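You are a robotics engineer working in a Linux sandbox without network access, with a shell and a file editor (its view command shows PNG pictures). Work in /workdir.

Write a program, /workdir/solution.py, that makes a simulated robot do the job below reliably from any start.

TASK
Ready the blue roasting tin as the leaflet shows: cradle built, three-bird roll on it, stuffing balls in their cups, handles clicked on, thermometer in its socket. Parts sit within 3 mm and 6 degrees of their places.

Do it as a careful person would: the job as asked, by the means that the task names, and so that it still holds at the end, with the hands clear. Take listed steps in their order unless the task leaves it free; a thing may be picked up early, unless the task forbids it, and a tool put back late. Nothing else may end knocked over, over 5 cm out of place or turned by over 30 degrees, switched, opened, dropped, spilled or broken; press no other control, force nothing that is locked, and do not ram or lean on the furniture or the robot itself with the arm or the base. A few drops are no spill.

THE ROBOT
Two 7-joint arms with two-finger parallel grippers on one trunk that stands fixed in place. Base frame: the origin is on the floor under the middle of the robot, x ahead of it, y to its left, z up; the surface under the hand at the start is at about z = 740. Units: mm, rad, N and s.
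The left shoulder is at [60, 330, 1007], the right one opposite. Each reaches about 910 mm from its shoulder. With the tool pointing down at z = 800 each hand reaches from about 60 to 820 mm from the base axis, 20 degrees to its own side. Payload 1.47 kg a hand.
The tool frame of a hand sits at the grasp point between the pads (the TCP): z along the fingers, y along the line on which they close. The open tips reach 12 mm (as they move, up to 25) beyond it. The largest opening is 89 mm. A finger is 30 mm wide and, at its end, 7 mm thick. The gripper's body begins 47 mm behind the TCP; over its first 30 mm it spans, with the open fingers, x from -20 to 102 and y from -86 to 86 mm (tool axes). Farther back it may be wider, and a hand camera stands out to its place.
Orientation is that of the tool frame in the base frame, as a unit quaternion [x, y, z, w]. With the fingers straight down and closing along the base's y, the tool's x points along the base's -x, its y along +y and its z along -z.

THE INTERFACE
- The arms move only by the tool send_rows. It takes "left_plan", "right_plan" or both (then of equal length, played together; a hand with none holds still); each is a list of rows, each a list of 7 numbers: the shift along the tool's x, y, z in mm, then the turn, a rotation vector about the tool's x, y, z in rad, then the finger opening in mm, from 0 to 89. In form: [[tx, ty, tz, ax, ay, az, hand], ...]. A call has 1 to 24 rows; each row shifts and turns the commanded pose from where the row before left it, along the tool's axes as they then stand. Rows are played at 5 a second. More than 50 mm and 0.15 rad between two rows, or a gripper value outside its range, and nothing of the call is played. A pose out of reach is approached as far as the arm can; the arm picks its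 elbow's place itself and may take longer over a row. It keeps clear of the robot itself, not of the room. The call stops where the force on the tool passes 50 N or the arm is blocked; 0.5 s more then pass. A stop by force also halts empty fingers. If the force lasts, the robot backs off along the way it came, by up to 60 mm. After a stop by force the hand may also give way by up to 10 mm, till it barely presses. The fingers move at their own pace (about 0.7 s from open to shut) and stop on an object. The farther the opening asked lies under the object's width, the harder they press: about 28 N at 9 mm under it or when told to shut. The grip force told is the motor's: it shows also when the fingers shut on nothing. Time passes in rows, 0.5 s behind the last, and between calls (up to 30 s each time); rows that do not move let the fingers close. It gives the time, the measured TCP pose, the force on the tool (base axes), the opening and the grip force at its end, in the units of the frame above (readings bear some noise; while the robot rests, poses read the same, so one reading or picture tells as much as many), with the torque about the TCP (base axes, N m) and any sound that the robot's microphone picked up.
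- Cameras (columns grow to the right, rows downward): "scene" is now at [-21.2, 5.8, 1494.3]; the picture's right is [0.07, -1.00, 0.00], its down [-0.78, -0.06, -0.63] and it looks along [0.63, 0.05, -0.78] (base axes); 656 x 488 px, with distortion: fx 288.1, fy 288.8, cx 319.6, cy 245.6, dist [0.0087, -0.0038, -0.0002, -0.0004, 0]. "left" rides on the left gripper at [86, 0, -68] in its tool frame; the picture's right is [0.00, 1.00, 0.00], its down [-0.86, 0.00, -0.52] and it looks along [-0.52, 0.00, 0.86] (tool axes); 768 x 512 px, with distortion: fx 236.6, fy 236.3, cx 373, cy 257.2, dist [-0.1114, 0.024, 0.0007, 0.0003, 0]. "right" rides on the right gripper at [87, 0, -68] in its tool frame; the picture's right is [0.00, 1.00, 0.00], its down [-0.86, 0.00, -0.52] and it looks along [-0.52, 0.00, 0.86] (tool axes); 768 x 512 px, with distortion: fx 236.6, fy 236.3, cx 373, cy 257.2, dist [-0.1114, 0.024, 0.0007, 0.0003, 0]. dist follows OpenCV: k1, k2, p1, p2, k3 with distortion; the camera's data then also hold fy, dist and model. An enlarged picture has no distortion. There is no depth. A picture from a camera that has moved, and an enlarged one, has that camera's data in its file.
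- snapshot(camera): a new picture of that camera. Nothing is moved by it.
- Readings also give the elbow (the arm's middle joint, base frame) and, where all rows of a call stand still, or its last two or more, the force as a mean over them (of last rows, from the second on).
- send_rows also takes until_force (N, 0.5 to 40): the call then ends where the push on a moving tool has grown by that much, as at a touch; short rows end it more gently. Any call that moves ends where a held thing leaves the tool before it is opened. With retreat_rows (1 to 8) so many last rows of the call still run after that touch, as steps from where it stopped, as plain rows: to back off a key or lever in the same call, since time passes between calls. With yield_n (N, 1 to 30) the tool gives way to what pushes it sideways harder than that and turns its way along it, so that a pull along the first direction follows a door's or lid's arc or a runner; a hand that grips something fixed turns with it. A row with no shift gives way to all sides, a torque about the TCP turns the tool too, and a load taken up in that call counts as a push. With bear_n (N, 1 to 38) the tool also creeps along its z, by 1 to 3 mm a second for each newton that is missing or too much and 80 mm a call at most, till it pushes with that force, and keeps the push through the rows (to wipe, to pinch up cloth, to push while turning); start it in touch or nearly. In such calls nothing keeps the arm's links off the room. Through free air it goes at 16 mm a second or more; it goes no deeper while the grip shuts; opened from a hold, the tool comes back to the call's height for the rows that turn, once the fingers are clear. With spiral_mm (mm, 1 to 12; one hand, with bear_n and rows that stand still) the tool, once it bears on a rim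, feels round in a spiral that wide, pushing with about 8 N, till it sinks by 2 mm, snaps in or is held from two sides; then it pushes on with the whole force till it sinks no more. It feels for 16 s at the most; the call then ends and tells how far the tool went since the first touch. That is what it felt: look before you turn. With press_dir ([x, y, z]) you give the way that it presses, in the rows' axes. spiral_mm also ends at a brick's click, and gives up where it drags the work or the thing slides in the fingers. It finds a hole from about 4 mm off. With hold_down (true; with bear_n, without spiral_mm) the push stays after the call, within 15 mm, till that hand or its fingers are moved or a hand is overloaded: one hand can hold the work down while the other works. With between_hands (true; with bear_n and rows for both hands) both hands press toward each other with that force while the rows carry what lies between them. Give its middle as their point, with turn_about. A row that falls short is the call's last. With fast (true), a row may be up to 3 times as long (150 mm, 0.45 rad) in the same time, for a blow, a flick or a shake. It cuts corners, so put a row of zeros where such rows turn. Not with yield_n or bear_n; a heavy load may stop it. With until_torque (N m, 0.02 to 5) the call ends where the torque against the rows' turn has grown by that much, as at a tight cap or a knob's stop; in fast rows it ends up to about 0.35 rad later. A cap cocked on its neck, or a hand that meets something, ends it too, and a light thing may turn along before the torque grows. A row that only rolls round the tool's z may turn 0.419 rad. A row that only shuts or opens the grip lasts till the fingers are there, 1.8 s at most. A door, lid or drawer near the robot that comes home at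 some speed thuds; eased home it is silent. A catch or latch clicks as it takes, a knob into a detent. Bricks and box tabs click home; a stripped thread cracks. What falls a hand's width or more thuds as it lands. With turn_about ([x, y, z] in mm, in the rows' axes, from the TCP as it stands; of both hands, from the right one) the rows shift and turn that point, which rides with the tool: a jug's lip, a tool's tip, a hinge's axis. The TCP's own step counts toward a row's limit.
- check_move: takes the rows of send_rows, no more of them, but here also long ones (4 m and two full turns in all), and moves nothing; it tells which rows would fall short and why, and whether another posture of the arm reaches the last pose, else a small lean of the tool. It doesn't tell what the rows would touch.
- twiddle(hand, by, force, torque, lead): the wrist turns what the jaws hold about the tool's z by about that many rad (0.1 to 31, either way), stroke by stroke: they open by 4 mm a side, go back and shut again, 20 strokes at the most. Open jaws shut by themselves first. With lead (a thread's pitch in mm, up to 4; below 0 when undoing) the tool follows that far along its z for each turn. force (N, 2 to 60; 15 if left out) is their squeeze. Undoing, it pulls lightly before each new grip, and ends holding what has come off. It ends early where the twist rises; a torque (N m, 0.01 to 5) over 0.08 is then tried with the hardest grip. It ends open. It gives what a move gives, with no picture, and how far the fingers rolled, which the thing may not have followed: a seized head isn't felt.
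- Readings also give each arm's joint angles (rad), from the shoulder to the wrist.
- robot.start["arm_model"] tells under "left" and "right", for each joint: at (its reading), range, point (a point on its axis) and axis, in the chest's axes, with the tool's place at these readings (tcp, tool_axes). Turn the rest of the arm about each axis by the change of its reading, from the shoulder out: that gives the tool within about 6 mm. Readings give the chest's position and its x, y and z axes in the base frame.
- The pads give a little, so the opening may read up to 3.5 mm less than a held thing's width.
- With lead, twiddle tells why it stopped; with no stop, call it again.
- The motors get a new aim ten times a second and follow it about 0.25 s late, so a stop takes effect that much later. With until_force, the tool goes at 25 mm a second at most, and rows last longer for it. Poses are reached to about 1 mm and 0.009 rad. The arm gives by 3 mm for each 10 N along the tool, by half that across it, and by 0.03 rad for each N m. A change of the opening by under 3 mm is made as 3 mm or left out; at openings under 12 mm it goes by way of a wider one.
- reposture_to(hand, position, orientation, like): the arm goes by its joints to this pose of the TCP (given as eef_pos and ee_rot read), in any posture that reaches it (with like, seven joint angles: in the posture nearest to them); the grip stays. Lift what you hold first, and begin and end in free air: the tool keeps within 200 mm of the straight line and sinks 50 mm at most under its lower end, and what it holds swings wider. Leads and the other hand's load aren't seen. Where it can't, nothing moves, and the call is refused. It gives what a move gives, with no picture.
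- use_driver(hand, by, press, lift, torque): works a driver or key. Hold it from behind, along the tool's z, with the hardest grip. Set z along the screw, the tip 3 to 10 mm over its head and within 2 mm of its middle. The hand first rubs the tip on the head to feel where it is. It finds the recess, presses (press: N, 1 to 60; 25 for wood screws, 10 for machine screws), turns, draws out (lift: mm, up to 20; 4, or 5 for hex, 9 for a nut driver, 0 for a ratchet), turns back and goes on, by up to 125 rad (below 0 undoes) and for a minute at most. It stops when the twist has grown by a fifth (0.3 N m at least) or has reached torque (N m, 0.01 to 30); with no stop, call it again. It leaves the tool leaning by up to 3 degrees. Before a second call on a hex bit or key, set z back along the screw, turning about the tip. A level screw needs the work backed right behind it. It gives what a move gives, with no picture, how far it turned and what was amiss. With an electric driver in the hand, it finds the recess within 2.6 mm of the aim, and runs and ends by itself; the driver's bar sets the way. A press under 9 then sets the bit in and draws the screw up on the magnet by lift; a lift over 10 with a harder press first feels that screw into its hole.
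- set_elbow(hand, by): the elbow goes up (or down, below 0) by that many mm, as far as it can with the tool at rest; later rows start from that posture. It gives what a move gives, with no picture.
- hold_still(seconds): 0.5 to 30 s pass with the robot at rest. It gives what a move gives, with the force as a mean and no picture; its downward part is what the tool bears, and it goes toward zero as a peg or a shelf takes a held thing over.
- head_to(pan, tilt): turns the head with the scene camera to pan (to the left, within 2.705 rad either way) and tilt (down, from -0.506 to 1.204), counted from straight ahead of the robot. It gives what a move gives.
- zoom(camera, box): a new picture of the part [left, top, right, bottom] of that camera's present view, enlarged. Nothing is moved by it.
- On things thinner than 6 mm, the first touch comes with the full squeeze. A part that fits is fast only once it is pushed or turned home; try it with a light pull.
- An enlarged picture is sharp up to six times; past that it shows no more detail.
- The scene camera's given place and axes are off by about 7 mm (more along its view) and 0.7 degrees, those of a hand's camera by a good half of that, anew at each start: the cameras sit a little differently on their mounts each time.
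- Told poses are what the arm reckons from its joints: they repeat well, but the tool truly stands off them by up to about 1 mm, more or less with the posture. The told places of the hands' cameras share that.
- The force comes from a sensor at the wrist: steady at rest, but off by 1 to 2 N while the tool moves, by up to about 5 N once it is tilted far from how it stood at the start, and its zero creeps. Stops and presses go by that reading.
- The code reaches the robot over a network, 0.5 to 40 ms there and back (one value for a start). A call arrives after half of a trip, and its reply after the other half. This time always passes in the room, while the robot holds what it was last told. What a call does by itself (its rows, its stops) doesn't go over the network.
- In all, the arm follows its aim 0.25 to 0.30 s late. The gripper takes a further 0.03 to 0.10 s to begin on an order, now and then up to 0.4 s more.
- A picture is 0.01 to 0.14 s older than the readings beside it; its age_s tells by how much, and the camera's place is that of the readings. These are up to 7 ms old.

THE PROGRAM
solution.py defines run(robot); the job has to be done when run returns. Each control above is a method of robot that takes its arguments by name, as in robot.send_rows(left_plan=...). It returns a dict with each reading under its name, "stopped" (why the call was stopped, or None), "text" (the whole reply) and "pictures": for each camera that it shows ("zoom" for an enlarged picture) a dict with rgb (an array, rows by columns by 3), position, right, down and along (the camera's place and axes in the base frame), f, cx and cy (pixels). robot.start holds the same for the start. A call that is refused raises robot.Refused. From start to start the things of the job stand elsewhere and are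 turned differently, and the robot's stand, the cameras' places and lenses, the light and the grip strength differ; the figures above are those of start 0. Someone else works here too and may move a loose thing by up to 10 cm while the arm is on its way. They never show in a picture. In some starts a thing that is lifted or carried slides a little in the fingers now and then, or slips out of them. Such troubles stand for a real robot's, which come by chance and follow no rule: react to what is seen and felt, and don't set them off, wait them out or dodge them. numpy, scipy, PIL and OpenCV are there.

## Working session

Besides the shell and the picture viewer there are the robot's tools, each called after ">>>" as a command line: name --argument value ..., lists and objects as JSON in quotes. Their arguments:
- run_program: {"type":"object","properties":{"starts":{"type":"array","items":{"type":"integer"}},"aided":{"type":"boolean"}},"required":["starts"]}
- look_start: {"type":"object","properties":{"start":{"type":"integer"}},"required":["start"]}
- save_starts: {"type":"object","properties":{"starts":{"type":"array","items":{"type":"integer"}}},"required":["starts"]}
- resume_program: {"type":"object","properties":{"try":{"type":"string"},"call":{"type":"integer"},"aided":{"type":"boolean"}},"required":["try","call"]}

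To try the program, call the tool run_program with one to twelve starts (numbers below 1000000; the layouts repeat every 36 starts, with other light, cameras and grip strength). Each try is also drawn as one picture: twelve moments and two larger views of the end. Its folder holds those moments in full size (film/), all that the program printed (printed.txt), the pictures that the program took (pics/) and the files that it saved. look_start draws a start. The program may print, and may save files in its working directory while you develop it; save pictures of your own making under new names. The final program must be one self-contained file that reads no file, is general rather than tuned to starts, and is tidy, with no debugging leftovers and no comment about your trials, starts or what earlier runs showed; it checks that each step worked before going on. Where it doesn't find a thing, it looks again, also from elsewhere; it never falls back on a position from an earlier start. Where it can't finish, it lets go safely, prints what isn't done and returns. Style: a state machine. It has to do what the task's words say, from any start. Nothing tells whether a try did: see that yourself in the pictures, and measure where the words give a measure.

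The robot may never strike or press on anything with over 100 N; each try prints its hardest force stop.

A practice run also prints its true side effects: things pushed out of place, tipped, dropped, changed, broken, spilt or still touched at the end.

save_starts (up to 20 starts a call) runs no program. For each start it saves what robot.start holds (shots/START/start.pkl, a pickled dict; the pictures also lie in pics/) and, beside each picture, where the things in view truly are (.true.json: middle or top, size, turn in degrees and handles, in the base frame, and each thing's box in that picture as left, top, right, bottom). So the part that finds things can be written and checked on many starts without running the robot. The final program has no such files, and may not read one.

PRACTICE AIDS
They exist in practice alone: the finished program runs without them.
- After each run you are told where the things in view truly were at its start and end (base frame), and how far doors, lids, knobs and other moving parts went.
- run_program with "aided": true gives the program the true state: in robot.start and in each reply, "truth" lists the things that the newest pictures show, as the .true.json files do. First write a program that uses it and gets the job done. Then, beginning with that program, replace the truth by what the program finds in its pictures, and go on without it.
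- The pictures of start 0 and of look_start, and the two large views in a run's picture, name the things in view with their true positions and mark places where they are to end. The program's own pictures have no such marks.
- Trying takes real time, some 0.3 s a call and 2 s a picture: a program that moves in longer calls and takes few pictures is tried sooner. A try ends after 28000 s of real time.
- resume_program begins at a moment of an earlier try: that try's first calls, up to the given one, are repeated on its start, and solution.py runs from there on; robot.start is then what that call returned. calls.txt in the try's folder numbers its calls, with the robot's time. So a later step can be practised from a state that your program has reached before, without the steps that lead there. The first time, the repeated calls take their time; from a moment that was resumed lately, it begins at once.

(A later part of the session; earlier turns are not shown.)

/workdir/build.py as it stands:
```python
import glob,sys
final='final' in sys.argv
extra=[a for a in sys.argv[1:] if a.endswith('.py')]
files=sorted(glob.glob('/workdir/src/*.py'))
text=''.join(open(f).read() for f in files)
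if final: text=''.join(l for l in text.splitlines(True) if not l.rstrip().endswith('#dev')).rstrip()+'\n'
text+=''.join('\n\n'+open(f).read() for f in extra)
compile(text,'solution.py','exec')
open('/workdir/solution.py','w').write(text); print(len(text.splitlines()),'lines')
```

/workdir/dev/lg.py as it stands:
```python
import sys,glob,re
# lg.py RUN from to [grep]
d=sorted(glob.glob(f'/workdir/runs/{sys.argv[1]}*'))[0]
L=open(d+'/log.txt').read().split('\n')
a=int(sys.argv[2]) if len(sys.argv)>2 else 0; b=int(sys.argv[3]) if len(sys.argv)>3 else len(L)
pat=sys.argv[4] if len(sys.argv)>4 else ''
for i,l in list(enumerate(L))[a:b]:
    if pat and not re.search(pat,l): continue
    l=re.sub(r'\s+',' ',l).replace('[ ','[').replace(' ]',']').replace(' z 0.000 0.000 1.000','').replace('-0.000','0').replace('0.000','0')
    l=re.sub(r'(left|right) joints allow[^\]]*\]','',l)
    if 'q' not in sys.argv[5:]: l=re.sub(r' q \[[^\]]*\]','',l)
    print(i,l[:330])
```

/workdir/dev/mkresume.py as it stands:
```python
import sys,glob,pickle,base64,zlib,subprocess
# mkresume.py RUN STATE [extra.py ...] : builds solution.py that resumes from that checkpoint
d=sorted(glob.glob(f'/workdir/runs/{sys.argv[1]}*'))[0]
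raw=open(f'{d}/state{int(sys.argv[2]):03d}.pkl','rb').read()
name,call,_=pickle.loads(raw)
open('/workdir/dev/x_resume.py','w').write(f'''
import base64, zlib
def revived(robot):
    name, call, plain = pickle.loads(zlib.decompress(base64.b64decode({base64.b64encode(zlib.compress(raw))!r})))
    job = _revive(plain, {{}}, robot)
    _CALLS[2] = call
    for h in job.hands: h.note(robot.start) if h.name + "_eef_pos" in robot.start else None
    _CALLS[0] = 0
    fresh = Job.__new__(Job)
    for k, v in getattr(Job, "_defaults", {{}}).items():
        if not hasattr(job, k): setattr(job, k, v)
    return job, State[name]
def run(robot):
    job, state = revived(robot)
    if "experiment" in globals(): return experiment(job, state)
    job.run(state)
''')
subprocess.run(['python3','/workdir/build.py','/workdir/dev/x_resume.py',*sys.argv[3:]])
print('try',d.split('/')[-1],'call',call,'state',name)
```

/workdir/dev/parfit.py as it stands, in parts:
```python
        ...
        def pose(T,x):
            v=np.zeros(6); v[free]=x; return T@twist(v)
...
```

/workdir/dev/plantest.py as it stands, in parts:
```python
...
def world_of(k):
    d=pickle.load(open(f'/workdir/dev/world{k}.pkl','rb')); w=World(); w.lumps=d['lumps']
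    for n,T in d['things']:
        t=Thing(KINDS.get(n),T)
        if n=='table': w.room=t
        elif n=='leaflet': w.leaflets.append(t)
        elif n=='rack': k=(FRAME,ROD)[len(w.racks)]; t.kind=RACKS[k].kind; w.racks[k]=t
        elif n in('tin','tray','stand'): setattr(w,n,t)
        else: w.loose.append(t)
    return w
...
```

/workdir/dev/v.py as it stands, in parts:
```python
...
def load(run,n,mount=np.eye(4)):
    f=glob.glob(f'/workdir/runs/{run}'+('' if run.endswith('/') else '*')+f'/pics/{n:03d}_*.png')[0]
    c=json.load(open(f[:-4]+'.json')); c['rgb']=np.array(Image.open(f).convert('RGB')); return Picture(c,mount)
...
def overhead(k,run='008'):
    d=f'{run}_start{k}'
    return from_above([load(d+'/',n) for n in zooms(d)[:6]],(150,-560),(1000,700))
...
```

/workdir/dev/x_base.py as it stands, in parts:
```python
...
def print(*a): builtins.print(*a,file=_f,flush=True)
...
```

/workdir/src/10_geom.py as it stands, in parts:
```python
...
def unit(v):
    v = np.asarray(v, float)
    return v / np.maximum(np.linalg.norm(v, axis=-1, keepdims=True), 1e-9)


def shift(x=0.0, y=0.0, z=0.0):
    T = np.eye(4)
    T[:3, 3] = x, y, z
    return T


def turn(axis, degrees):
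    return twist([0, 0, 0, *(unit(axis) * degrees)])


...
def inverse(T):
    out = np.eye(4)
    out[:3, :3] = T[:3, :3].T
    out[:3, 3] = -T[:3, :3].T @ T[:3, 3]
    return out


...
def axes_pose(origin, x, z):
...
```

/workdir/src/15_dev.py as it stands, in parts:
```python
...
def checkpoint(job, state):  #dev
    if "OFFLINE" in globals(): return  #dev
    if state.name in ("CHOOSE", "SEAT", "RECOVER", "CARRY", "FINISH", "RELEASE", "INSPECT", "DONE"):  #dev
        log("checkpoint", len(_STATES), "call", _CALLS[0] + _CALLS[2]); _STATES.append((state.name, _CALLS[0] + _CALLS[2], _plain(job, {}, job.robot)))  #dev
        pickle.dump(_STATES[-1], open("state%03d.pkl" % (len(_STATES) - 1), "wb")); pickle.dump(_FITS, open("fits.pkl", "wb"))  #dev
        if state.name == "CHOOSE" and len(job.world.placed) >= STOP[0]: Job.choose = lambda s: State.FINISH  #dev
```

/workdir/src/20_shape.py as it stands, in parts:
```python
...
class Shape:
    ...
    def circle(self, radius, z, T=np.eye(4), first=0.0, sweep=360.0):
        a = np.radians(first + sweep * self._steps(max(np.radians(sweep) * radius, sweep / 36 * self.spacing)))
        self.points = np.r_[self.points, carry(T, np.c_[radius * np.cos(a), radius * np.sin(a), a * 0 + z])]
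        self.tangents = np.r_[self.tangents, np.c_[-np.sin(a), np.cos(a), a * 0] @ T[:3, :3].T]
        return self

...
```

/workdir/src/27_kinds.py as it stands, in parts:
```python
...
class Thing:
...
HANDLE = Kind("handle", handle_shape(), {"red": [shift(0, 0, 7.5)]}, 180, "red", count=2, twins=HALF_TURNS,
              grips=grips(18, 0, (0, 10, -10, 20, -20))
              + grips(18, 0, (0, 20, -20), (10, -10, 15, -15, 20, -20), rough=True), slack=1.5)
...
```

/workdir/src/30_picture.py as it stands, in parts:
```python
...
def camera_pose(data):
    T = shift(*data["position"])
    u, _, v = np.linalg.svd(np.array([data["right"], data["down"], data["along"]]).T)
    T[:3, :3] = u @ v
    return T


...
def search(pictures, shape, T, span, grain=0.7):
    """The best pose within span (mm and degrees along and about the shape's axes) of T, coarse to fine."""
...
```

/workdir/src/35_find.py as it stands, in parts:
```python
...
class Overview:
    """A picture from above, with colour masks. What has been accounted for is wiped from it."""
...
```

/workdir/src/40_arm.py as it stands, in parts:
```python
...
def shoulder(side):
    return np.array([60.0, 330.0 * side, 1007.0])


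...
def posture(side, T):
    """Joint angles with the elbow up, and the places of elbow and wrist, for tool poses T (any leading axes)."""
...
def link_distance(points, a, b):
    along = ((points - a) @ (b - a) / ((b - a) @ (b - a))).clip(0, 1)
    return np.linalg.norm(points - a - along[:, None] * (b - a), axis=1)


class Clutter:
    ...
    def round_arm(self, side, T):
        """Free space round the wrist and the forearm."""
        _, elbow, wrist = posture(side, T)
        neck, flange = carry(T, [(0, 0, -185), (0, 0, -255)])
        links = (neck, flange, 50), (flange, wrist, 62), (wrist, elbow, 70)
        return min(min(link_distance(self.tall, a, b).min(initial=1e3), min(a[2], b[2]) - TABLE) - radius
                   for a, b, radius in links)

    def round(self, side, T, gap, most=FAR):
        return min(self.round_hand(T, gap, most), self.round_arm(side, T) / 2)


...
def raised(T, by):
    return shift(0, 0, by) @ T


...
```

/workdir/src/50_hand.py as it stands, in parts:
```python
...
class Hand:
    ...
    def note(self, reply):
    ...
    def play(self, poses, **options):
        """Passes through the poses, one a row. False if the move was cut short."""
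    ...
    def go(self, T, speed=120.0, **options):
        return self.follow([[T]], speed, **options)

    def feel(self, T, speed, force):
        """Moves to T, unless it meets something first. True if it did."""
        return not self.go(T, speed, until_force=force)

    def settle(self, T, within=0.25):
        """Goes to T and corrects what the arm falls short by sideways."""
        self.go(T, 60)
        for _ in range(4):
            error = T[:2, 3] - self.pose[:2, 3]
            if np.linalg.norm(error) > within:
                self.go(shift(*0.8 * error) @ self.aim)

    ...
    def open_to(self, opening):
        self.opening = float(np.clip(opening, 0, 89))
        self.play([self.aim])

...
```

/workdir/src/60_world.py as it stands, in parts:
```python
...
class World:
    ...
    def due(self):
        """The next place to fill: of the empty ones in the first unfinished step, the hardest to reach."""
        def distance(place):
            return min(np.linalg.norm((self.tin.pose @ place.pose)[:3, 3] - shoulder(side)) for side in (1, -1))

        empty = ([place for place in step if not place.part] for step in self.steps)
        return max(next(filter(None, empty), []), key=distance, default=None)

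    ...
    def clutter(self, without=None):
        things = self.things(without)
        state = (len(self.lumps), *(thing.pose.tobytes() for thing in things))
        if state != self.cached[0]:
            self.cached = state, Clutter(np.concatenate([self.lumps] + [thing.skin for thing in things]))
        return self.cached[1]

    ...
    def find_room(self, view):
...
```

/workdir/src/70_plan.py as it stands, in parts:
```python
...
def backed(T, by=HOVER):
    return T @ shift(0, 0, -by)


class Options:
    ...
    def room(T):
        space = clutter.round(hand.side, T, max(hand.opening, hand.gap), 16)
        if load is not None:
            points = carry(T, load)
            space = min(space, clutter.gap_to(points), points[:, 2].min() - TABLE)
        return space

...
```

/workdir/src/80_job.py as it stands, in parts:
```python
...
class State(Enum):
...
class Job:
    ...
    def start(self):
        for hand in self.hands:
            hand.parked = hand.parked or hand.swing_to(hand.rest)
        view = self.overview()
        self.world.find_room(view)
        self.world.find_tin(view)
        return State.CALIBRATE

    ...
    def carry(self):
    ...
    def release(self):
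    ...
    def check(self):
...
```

View /workdir/m1.png

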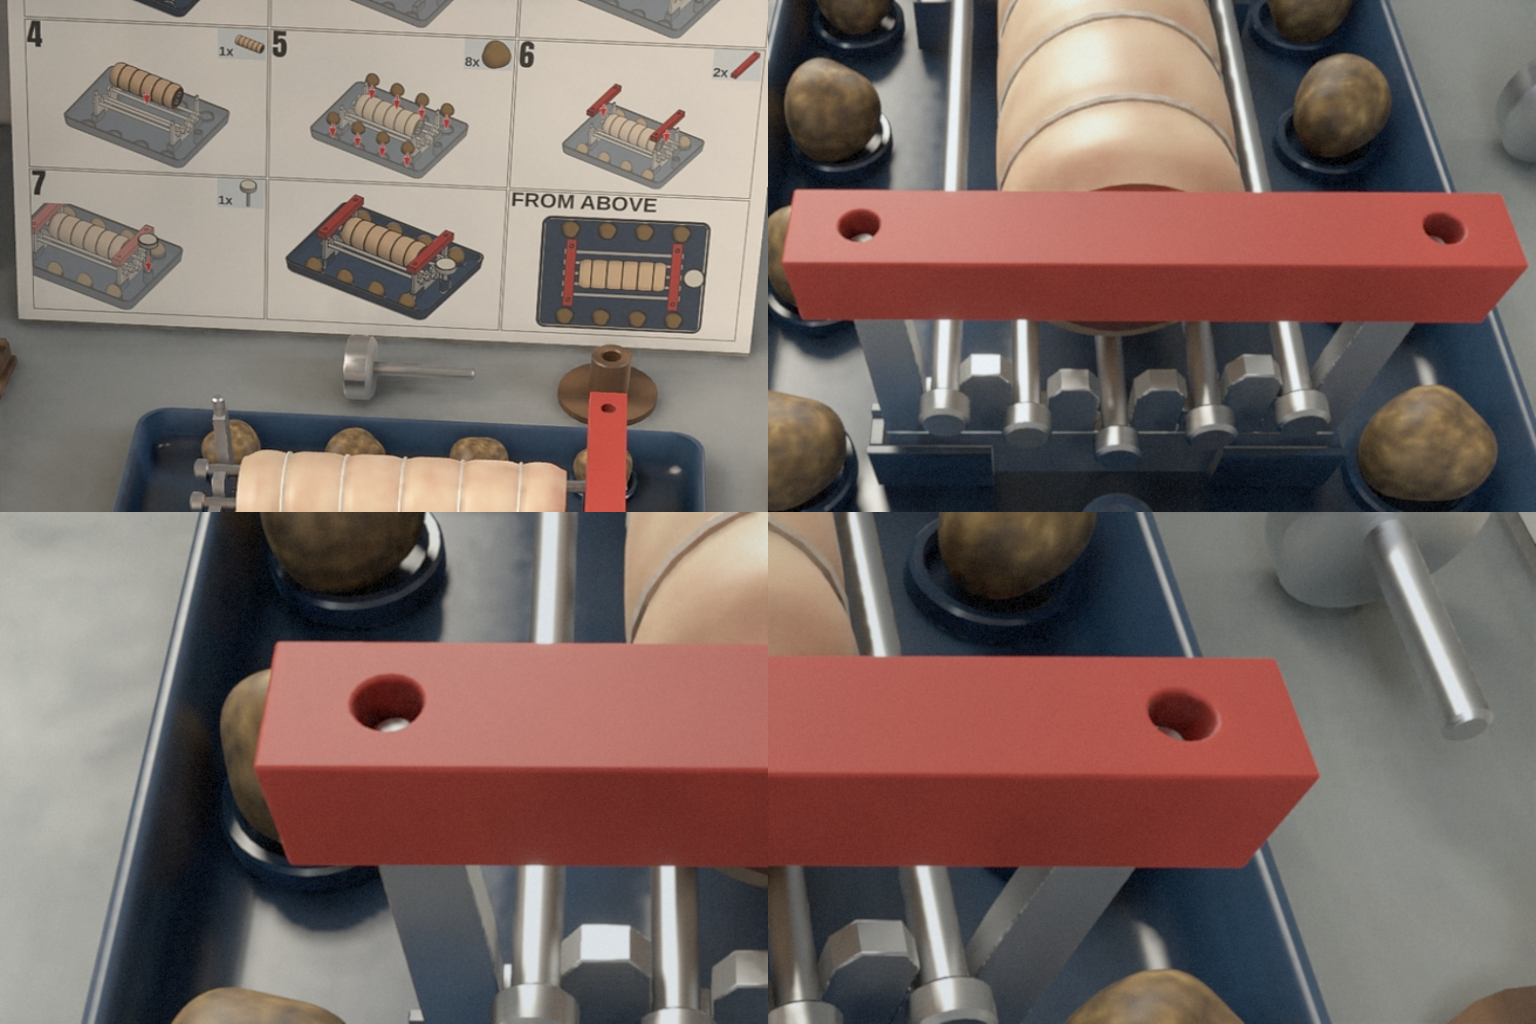

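```bash
cd /workdir && cat > dev/x_handle.py <<'E'
def experiment(job, state):
    h = job.hand; h.note(job.robot.start); h.aim = h.pose; h.opening = 19.5; job.held = None
    print([k for k in job.robot.start if not k.startswith(("left", "right"))])
    w = job.world; w.due().part = Thing(HANDLE, w.tin.pose @ w.due().pose)
    def show(tag): print(tag, (h.pose[:3,3]-put[:3,3]).round(1), (h.force-f0).round(1), [l for l in h.text.split("\n") if not l.startswith(("left", "right", "t:", "chest", "head"))])
    def step(dz, dx=0, dy=0): h.play([shift(dx, dy, dz) @ h.aim], until_force=40)
    h.open_to(28); h.go(backed(h.aim, -70)); put = h.pose; f0 = h.force.copy()
    h.open_to(8); show("grip")
    for k in range(3): step(2); show("pull")
    step(-6); show("back"); h.open_to(21); h.go(backed(h.aim, 70))
    state = State.CHOOSE
    while not (state is State.SEAT and job.move.place): state = getattr(job, state.name.lower())()
    h = job.hand; put = job.move.put
    h.settle(raised(put, 15)); f0 = h.force.copy(); show("above")
    if h.feel(raised(put, 6), 3, 5): return show("miss")
    h.feel(raised(put, -2), 3, 4); show("down")
    base = h.aim; r = unit((put[:3, 3] - shoulder(h.side))[:2])
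    for depth in (4, 8, 11, 14, 17, 22):
        h.play([shift(*(-0.33 * depth * r), -depth) @ base] * 2, until_force=40); show("push %d" % depth)
        h.play([base, raised(base, 5), raised(base, 5)], until_force=40); show("   pull")
        if h.force[2] - f0[2] < -1.5: break
    h.play([base] * 2, until_force=40)
    job.release(); job.check(); checkpoint(job, State.CHOOSE)
E
python3 dev/mkresume.py 015 44 dev/x_handle.py
```

```text
1972 lines
try 015_start0 call 483 state CARRY
```

>>> resume_program --try "016_start0" --call 515

```text
start 0: the program ran to its end; ended at 817 s after 73 calls; force stops 0; side effects: none; picture: runs/018_start0/film.png
truly, at the start (base frame, mm): blue roasting tin middle [665.0, 60.0, 758.0], turned -90.0 degrees; cradle frame middle [574.0, 318.0, 791.0], turned -95.0 degrees; cradle frame middle [570.0, 270.0, 791.0], turned -95.0 degrees; cradle rod middle [710.0, 375.0, 759.0], turned -95.0 degrees; cradle rod middle [742.0, 372.0, 759.0], turned -95.0 degrees; cradle rod middle [774.0, 370.0, 759.0], turned -95.0 degrees; cradle rod middle [805.0, 367.0, 759.0], turned -95.0 degrees; cradle rod middle [837.0, 365.0, 759.0], turned -95.0 degrees; three-bird roll middle [734.0, -254.0, 772.0], turned -90.0 degrees; stuffing ball middle [621.0, -170.0, 759.0], turned 67.0 degrees; stuffing ball middle [471.0, -71.0, 755.0], turned -67.0 degrees; stuffing ball middle [434.0, -275.0, 755.0], turned 153.0 degrees; stuffing ball middle [603.0, -287.0, 759.0], turned -13.0 degrees; stuffing ball middle [508.0, -317.0, 755.0], turned 102.0 degrees; stuffing ball middle [846.0, -225.0, 755.0], turned -126.0 degrees; stuffing ball middle [453.0, -191.0, 755.0], turned -87.0 degrees
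truly, at the end (base frame, mm): blue roasting tin middle [665.0, 60.0, 758.0], turned -90.0 degrees; cradle frame middle [665.0, 156.0, 787.0], turned -90.0 degrees; cradle frame middle [666.0, -35.0, 787.0], turned -90.0 degrees; cradle rod middle [687.0, 61.0, 780.0], turned -90.0 degrees; cradle rod middle [666.0, 61.0, 770.0], turned -90.0 degrees; cradle rod middle [644.0, 61.0, 780.0], turned -90.0 degrees; cradle rod middle [707.0, 61.0, 786.0], turned -90.0 degrees; cradle rod middle [624.0, 61.0, 786.0], turned -90.0 degrees; three-bird roll middle [666.0, 62.0, 803.0], turned -90.0 degrees; stuffing ball middle [751.0, -38.0, 759.0], turned 61.0 degrees; stuffing ball middle [751.0, 28.0, 759.0], turned 38.0 degrees; stuffing ball middle [751.0, 159.0, 759.0], turned -146.0 degrees; stuffing ball middle [580.0, 28.0, 759.0], turned -51.0 degrees; stuffing ball middle [581.0, -39.0, 759.0], turned 103.0 degrees; stuffing ball middle [579.0, 159.0, 759.0], turned 8.0 degrees; stuffing ball middle [751.0, 93.0, 759.0], turned -27.0 degrees
['stopped', 'text', 't', 'chest position', 'chest axes', 'head pan, tilt', 'pictures', 'arm_model']
grip [-0.8  0.3 -2.4] [-2.3  0.3 -2.5] []
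pull [-0.4  0.5 -2. ] [-1.2 -0.4 -6.2] []
pull [-0.6  0.7  0.7] [-0.8  0.  -7.9] []
pull [-0.6  0.2  3.3] [-0.4  1.1 -8.3] []
back [-0.6  0.  -1.9] [-1.1  0.7 -6.8] []
above [-0.3 -0.4 15.1] [0. 0. 0.] []
down [0.3 0.1 2.2] [0.2 0.  1.1] ["stopped in row 11 (left hand): the force on the tool changed by as much as was asked; the commanded pose now lies on the row's line, as far along as the tool got"]
push 4 [0.1 0.5 2.1] [-0.6 -0.1  5.4] []
   pull [-0.3  0.4  7.1] [0.1 0.  0. ] []
push 8 [-0.3  0.1  2. ] [-1.2  0.1 10.5] []
   pull [0.6 0.2 7.3] [-0.1  0.2  0.2] []
push 11 [-0.6 -0.   1.8] [-1.   0.5 13.6] []
   pull [ 0.4 -0.1  7.3] [-0.3  0.   0.2] []
push 14 [-0.6  0.2  1.7] [-0.4  0.2 15.6] []
   pull [-0.3 -0.   6.9] [0.1 0.1 0.3] []
push 17 [-0.5  0.5  1. ] [ 2.  -0.4 17.9] ['heard: snap']
   pull [ 0.  -0.   4.5] [ 0.6 -0.5 -4.7] []
```

```bash
cd /workdir && grep -c 'heard' runs/01[5-8]*/log.txt; grep -h -B1 'q \[' runs/015*/log.txt | grep -v '^--' | python3 -c "
import sys,re
prev='';last=None
for l in sys.stdin:
    m=re.search(r'^ +([lr]) t ([\d.]+).* q \[([^\]]*)\]',l)
    if m:
        q=[float(x) for x in m.group(3).split()]
        if not prev.startswith('play') and last: print(m.group(1),m.group(2),last[2],'->',q[2],end=' | ')
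        last=q
    prev=l
"; cat > /tmp/t.py <<'E'
import sys; sys.path.insert(0,'/workdir/dev')
from tinset import *
st=pickle.load(open('/workdir/shots/0/start.pkl','rb')); am=st['arm_model']['left']
print(type(am), am if not isinstance(am,dict) else {k:(v if k!='joints' else v[:2]) for k,v in am.items()})
job=state('011',25); print(job.world.room.pose[:3,3])
E
python3 /tmp/t.py
```

```text
runs/015_start0/log.txt:0
runs/016_start0/log.txt:1
runs/017_start0/log.txt:0
runs/018_start0/log.txt:1
r 309.1 0.333 -> -0.278 | r 352.6 -0.386 -> -0.188 | l 359.5 0.309 -> 0.309 | r 546.8 -0.307 -> -0.307 | r 549.5 -0.304 -> -0.305 | r 576.7 -0.328 -> -0.328 | r 579.4 -0.302 -> -0.302 | r 629.1 0.628 -> 0.581 | l 710.3 -0.342 -> -0.342 | l 713.0 -0.379 -> -0.379 | l 777.7 -0.305 -> -0.305 | <class 'dict'> {'at': [-0.79954, -0.60319, 0.09844, 2.13349, 0.05672, 1.60815, 2.42374], 'range': [[-3.05433, 3.05433], [-2.02458, 2.05949], [-3.05433, 3.05433], [-0.05236, 3.15905], [-3.05433, 3.05433], [-1.65806, 3.10669], [-3.05433, 3.05433]], 'point': [[60.0, 330.0, 0.0], [60.0, 330.0, 0.0], [-55.8, 210.8, 241.3], [-22.2, 238.1, 270.9], [236.6, 457.6, 361.3], [236.6, 457.6, 361.3], [294.0, 507.5, 264.4]], 'axis': [[0.0, 0.0, -1.0], [-0.7171, 0.697, 0.0], [0.3954, 0.4068, -0.8235], [-0.6572, 0.7517, 0.0557], [-0.7537, -0.6561, -0.0382], [-0.6566, 0.7543, -0.001], [-0.0013, 0.0002, 1.0]], 'slides': [False, False, False, False, False, False, False], 'tcp': [294.2, 507.5, 114.6], 'tool_axes': [[-1.0, 0.0016, -0.0013], [0.0016, 1.0, -0.0002], [0.0013, -0.0002, -1.0]]}
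[279.88 514.52 740.  ]
```

```bash
cd /workdir && cat > dev/fk.py <<'E'
import sys; sys.path.insert(0,'/workdir/dev')
from tinset import *
_st=pickle.load(open('/workdir/shots/0/start.pkl','rb'))
def fk(name,q):
    am=_st['arm_model'][name]; T=shift(0,0,1007.2); pts=[];axs=[]
    for k in range(7):
        p=np.array(am['point'][k]);a=np.array(am['axis'][k])
        pts.append(carry(T,p)); axs.append(T[:3,:3]@a)
        T=T@shift(*p)@turn(a,np.degrees(q[k]-am['at'][k]))@shift(*-p)
    return np.array(pts),np.array(axs),carry(T,am['tcp'])
if __name__=='__main__':
    job=state('011',25); cl=job.world.clutter()
    for q in ([-0.218,0.997,0.265,1.131,-0.237,0.700,-1.600],[-0.197,1.103,0.255,1.023,-0.241,0.700,-1.606]):
        P,A,tcp=fk('left',q); print(P[3],P[5],P[6],tcp,A[4],A[5])
        room=job.world.room.skin
        d=link_distance(room,P[5],P[3]); print('seg',d.min(),room[d.argmin()])
        d=link_distance(room,P[5],P[5]+342*A[4]); print('axis',d.min(),room[d.argmin()])
    T=axes_pose(tcp,np.array([0.1,1,0]),np.array([0.4,-0.03,-0.92])); print(posture(1,T), cl.round_arm(1,T))
E
python3 dev/fk.py; python3 dev/lg.py 011 540 552 'move'; python3 - <<'E'
from PIL import Image
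import glob
fs=sorted(glob.glob('/workdir/runs/011_start0/film/*.png'))+sorted(glob.glob('/workdir/runs/015_start0/film/*.png'))
sel=[fs[9],fs[10],fs[12],fs[16]]
print(sel)
ims=[Image.open(f).convert('RGB').crop((60,40,420,380)).resize((720,680),Image.BICUBIC) for f in sel[:2]]
m=Image.new('RGB',(1440,680)); [m.paste(i,(720*k,0)) for k,i in enumerate(ims)]; m.save('/workdir/m1.png')
E
```

```text
[ 330.04  375.81 1123.69] [ 664.45  375.59 1016.47] [768.53 369.35 950.87] [818.91 364.4  809.88] [-0.86  0.05  0.5 ] [ 0.05  1.   -0.02]
seg 74.37937710918031 [658.08 446.52 995.  ]
axis 74.37937710918031 [658.08 446.52 995.  ]
[ 341.48  372.76 1093.97] [675.83 374.65 986.57] [779.93 368.91 920.95] [830.29 363.99 779.95] [-0.86  0.05  0.5 ] [ 0.04  1.   -0.02]
seg 72.02269005000548 [658.08 446.52 995.  ]
axis 70.87811416062371 [642.2  446.52 995.  ]
(array([-0.05,  1.04,  0.  ,  1.15,  0.1 ,  0.55,  1.35]), array([ 338.58,  344.54, 1110.95]), array([662.63, 361.46, 976.6 ])) 15.238086469251442
540  fit rod (706.3 59.9 788.6 yaw -89.6 z -0.001 -0.025 1.000) moved [-0.45 0.01 2. 0. 1.52 0.27] proof 0.68
544 move left rod (830.1 364.1 779.0 yaw -94.4 z 0.341 -0.026 -0.940) -> (622.7 59.3 807.2 yaw -89.9 z 0.001 -0.001 -1.000) True
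['/workdir/runs/011_start0/film/09_246s.png', '/workdir/runs/011_start0/film/10_294s.png', '/workdir/runs/015_start0/film/00_309s.png', '/workdir/runs/015_start0/film/04_454s.png']
```

View /workdir/m1.png

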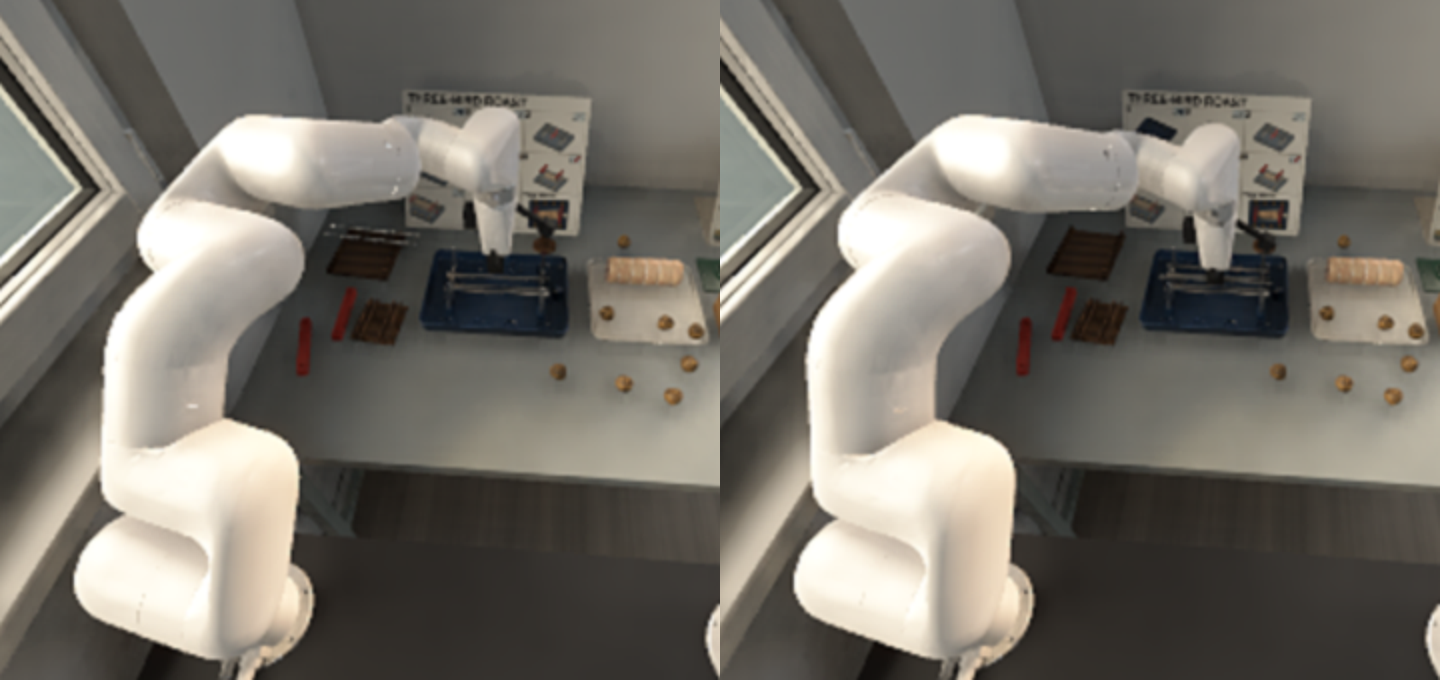

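```bash
cd /workdir && cat > /tmp/t.py <<'E'
import sys; sys.path.insert(0,'/workdir/dev')
from tinset import *
ims=[]
for k,room in ((0,(279.9,514.5)),(3,None)):
    st=pickle.load(open(f'/workdir/shots/{k}/start.pkl','rb')); c=st['pictures']['scene']
    if room is None:
        w=pickle.load(open(f'/workdir/dev/world{k}.pkl','rb')) if 0 else None
        view=Overview(overhead(k)); W=World(); W.find_room(view); room=W.room.pose[:2,3]
    print(room)
    P=camera_pose(c); im=cv2.resize(np.ascontiguousarray(c['rgb']),None,fx=3,fy=3,interpolation=cv2.INTER_CUBIC); im=(255*(im/255.)**0.7).astype(np.uint8)
    def pr(p):
        l=carry(inverse(P),np.array(p,float)+[*room,740]); return tuple(((c['f']*l[:2]/l[2]+[c['cx'],c['cy']]+0.5)*3).astype(int).tolist())
    for x in range(-200,801,50):
        for y,z,col in ((-68,255,(255,255,0)),(-68,225,(0,255,0)),(0,255,(255,0,255)),(0,0,(0,255,255))):
            cv2.circle(im,pr((x,y,z)),4 if x%100==0 else 2,col,-1)
        if x%100==0: cv2.putText(im,str(x),pr((x,-75,255)),0,0.6,(255,0,0),2)
    ims.append(im[200:1200,0:750])
Image.fromarray(np.hstack(ims)).save('/workdir/m1.png')
E
python3 /tmp/t.py
```

```text
(279.9, 514.5)
[183.98 604.64]
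```

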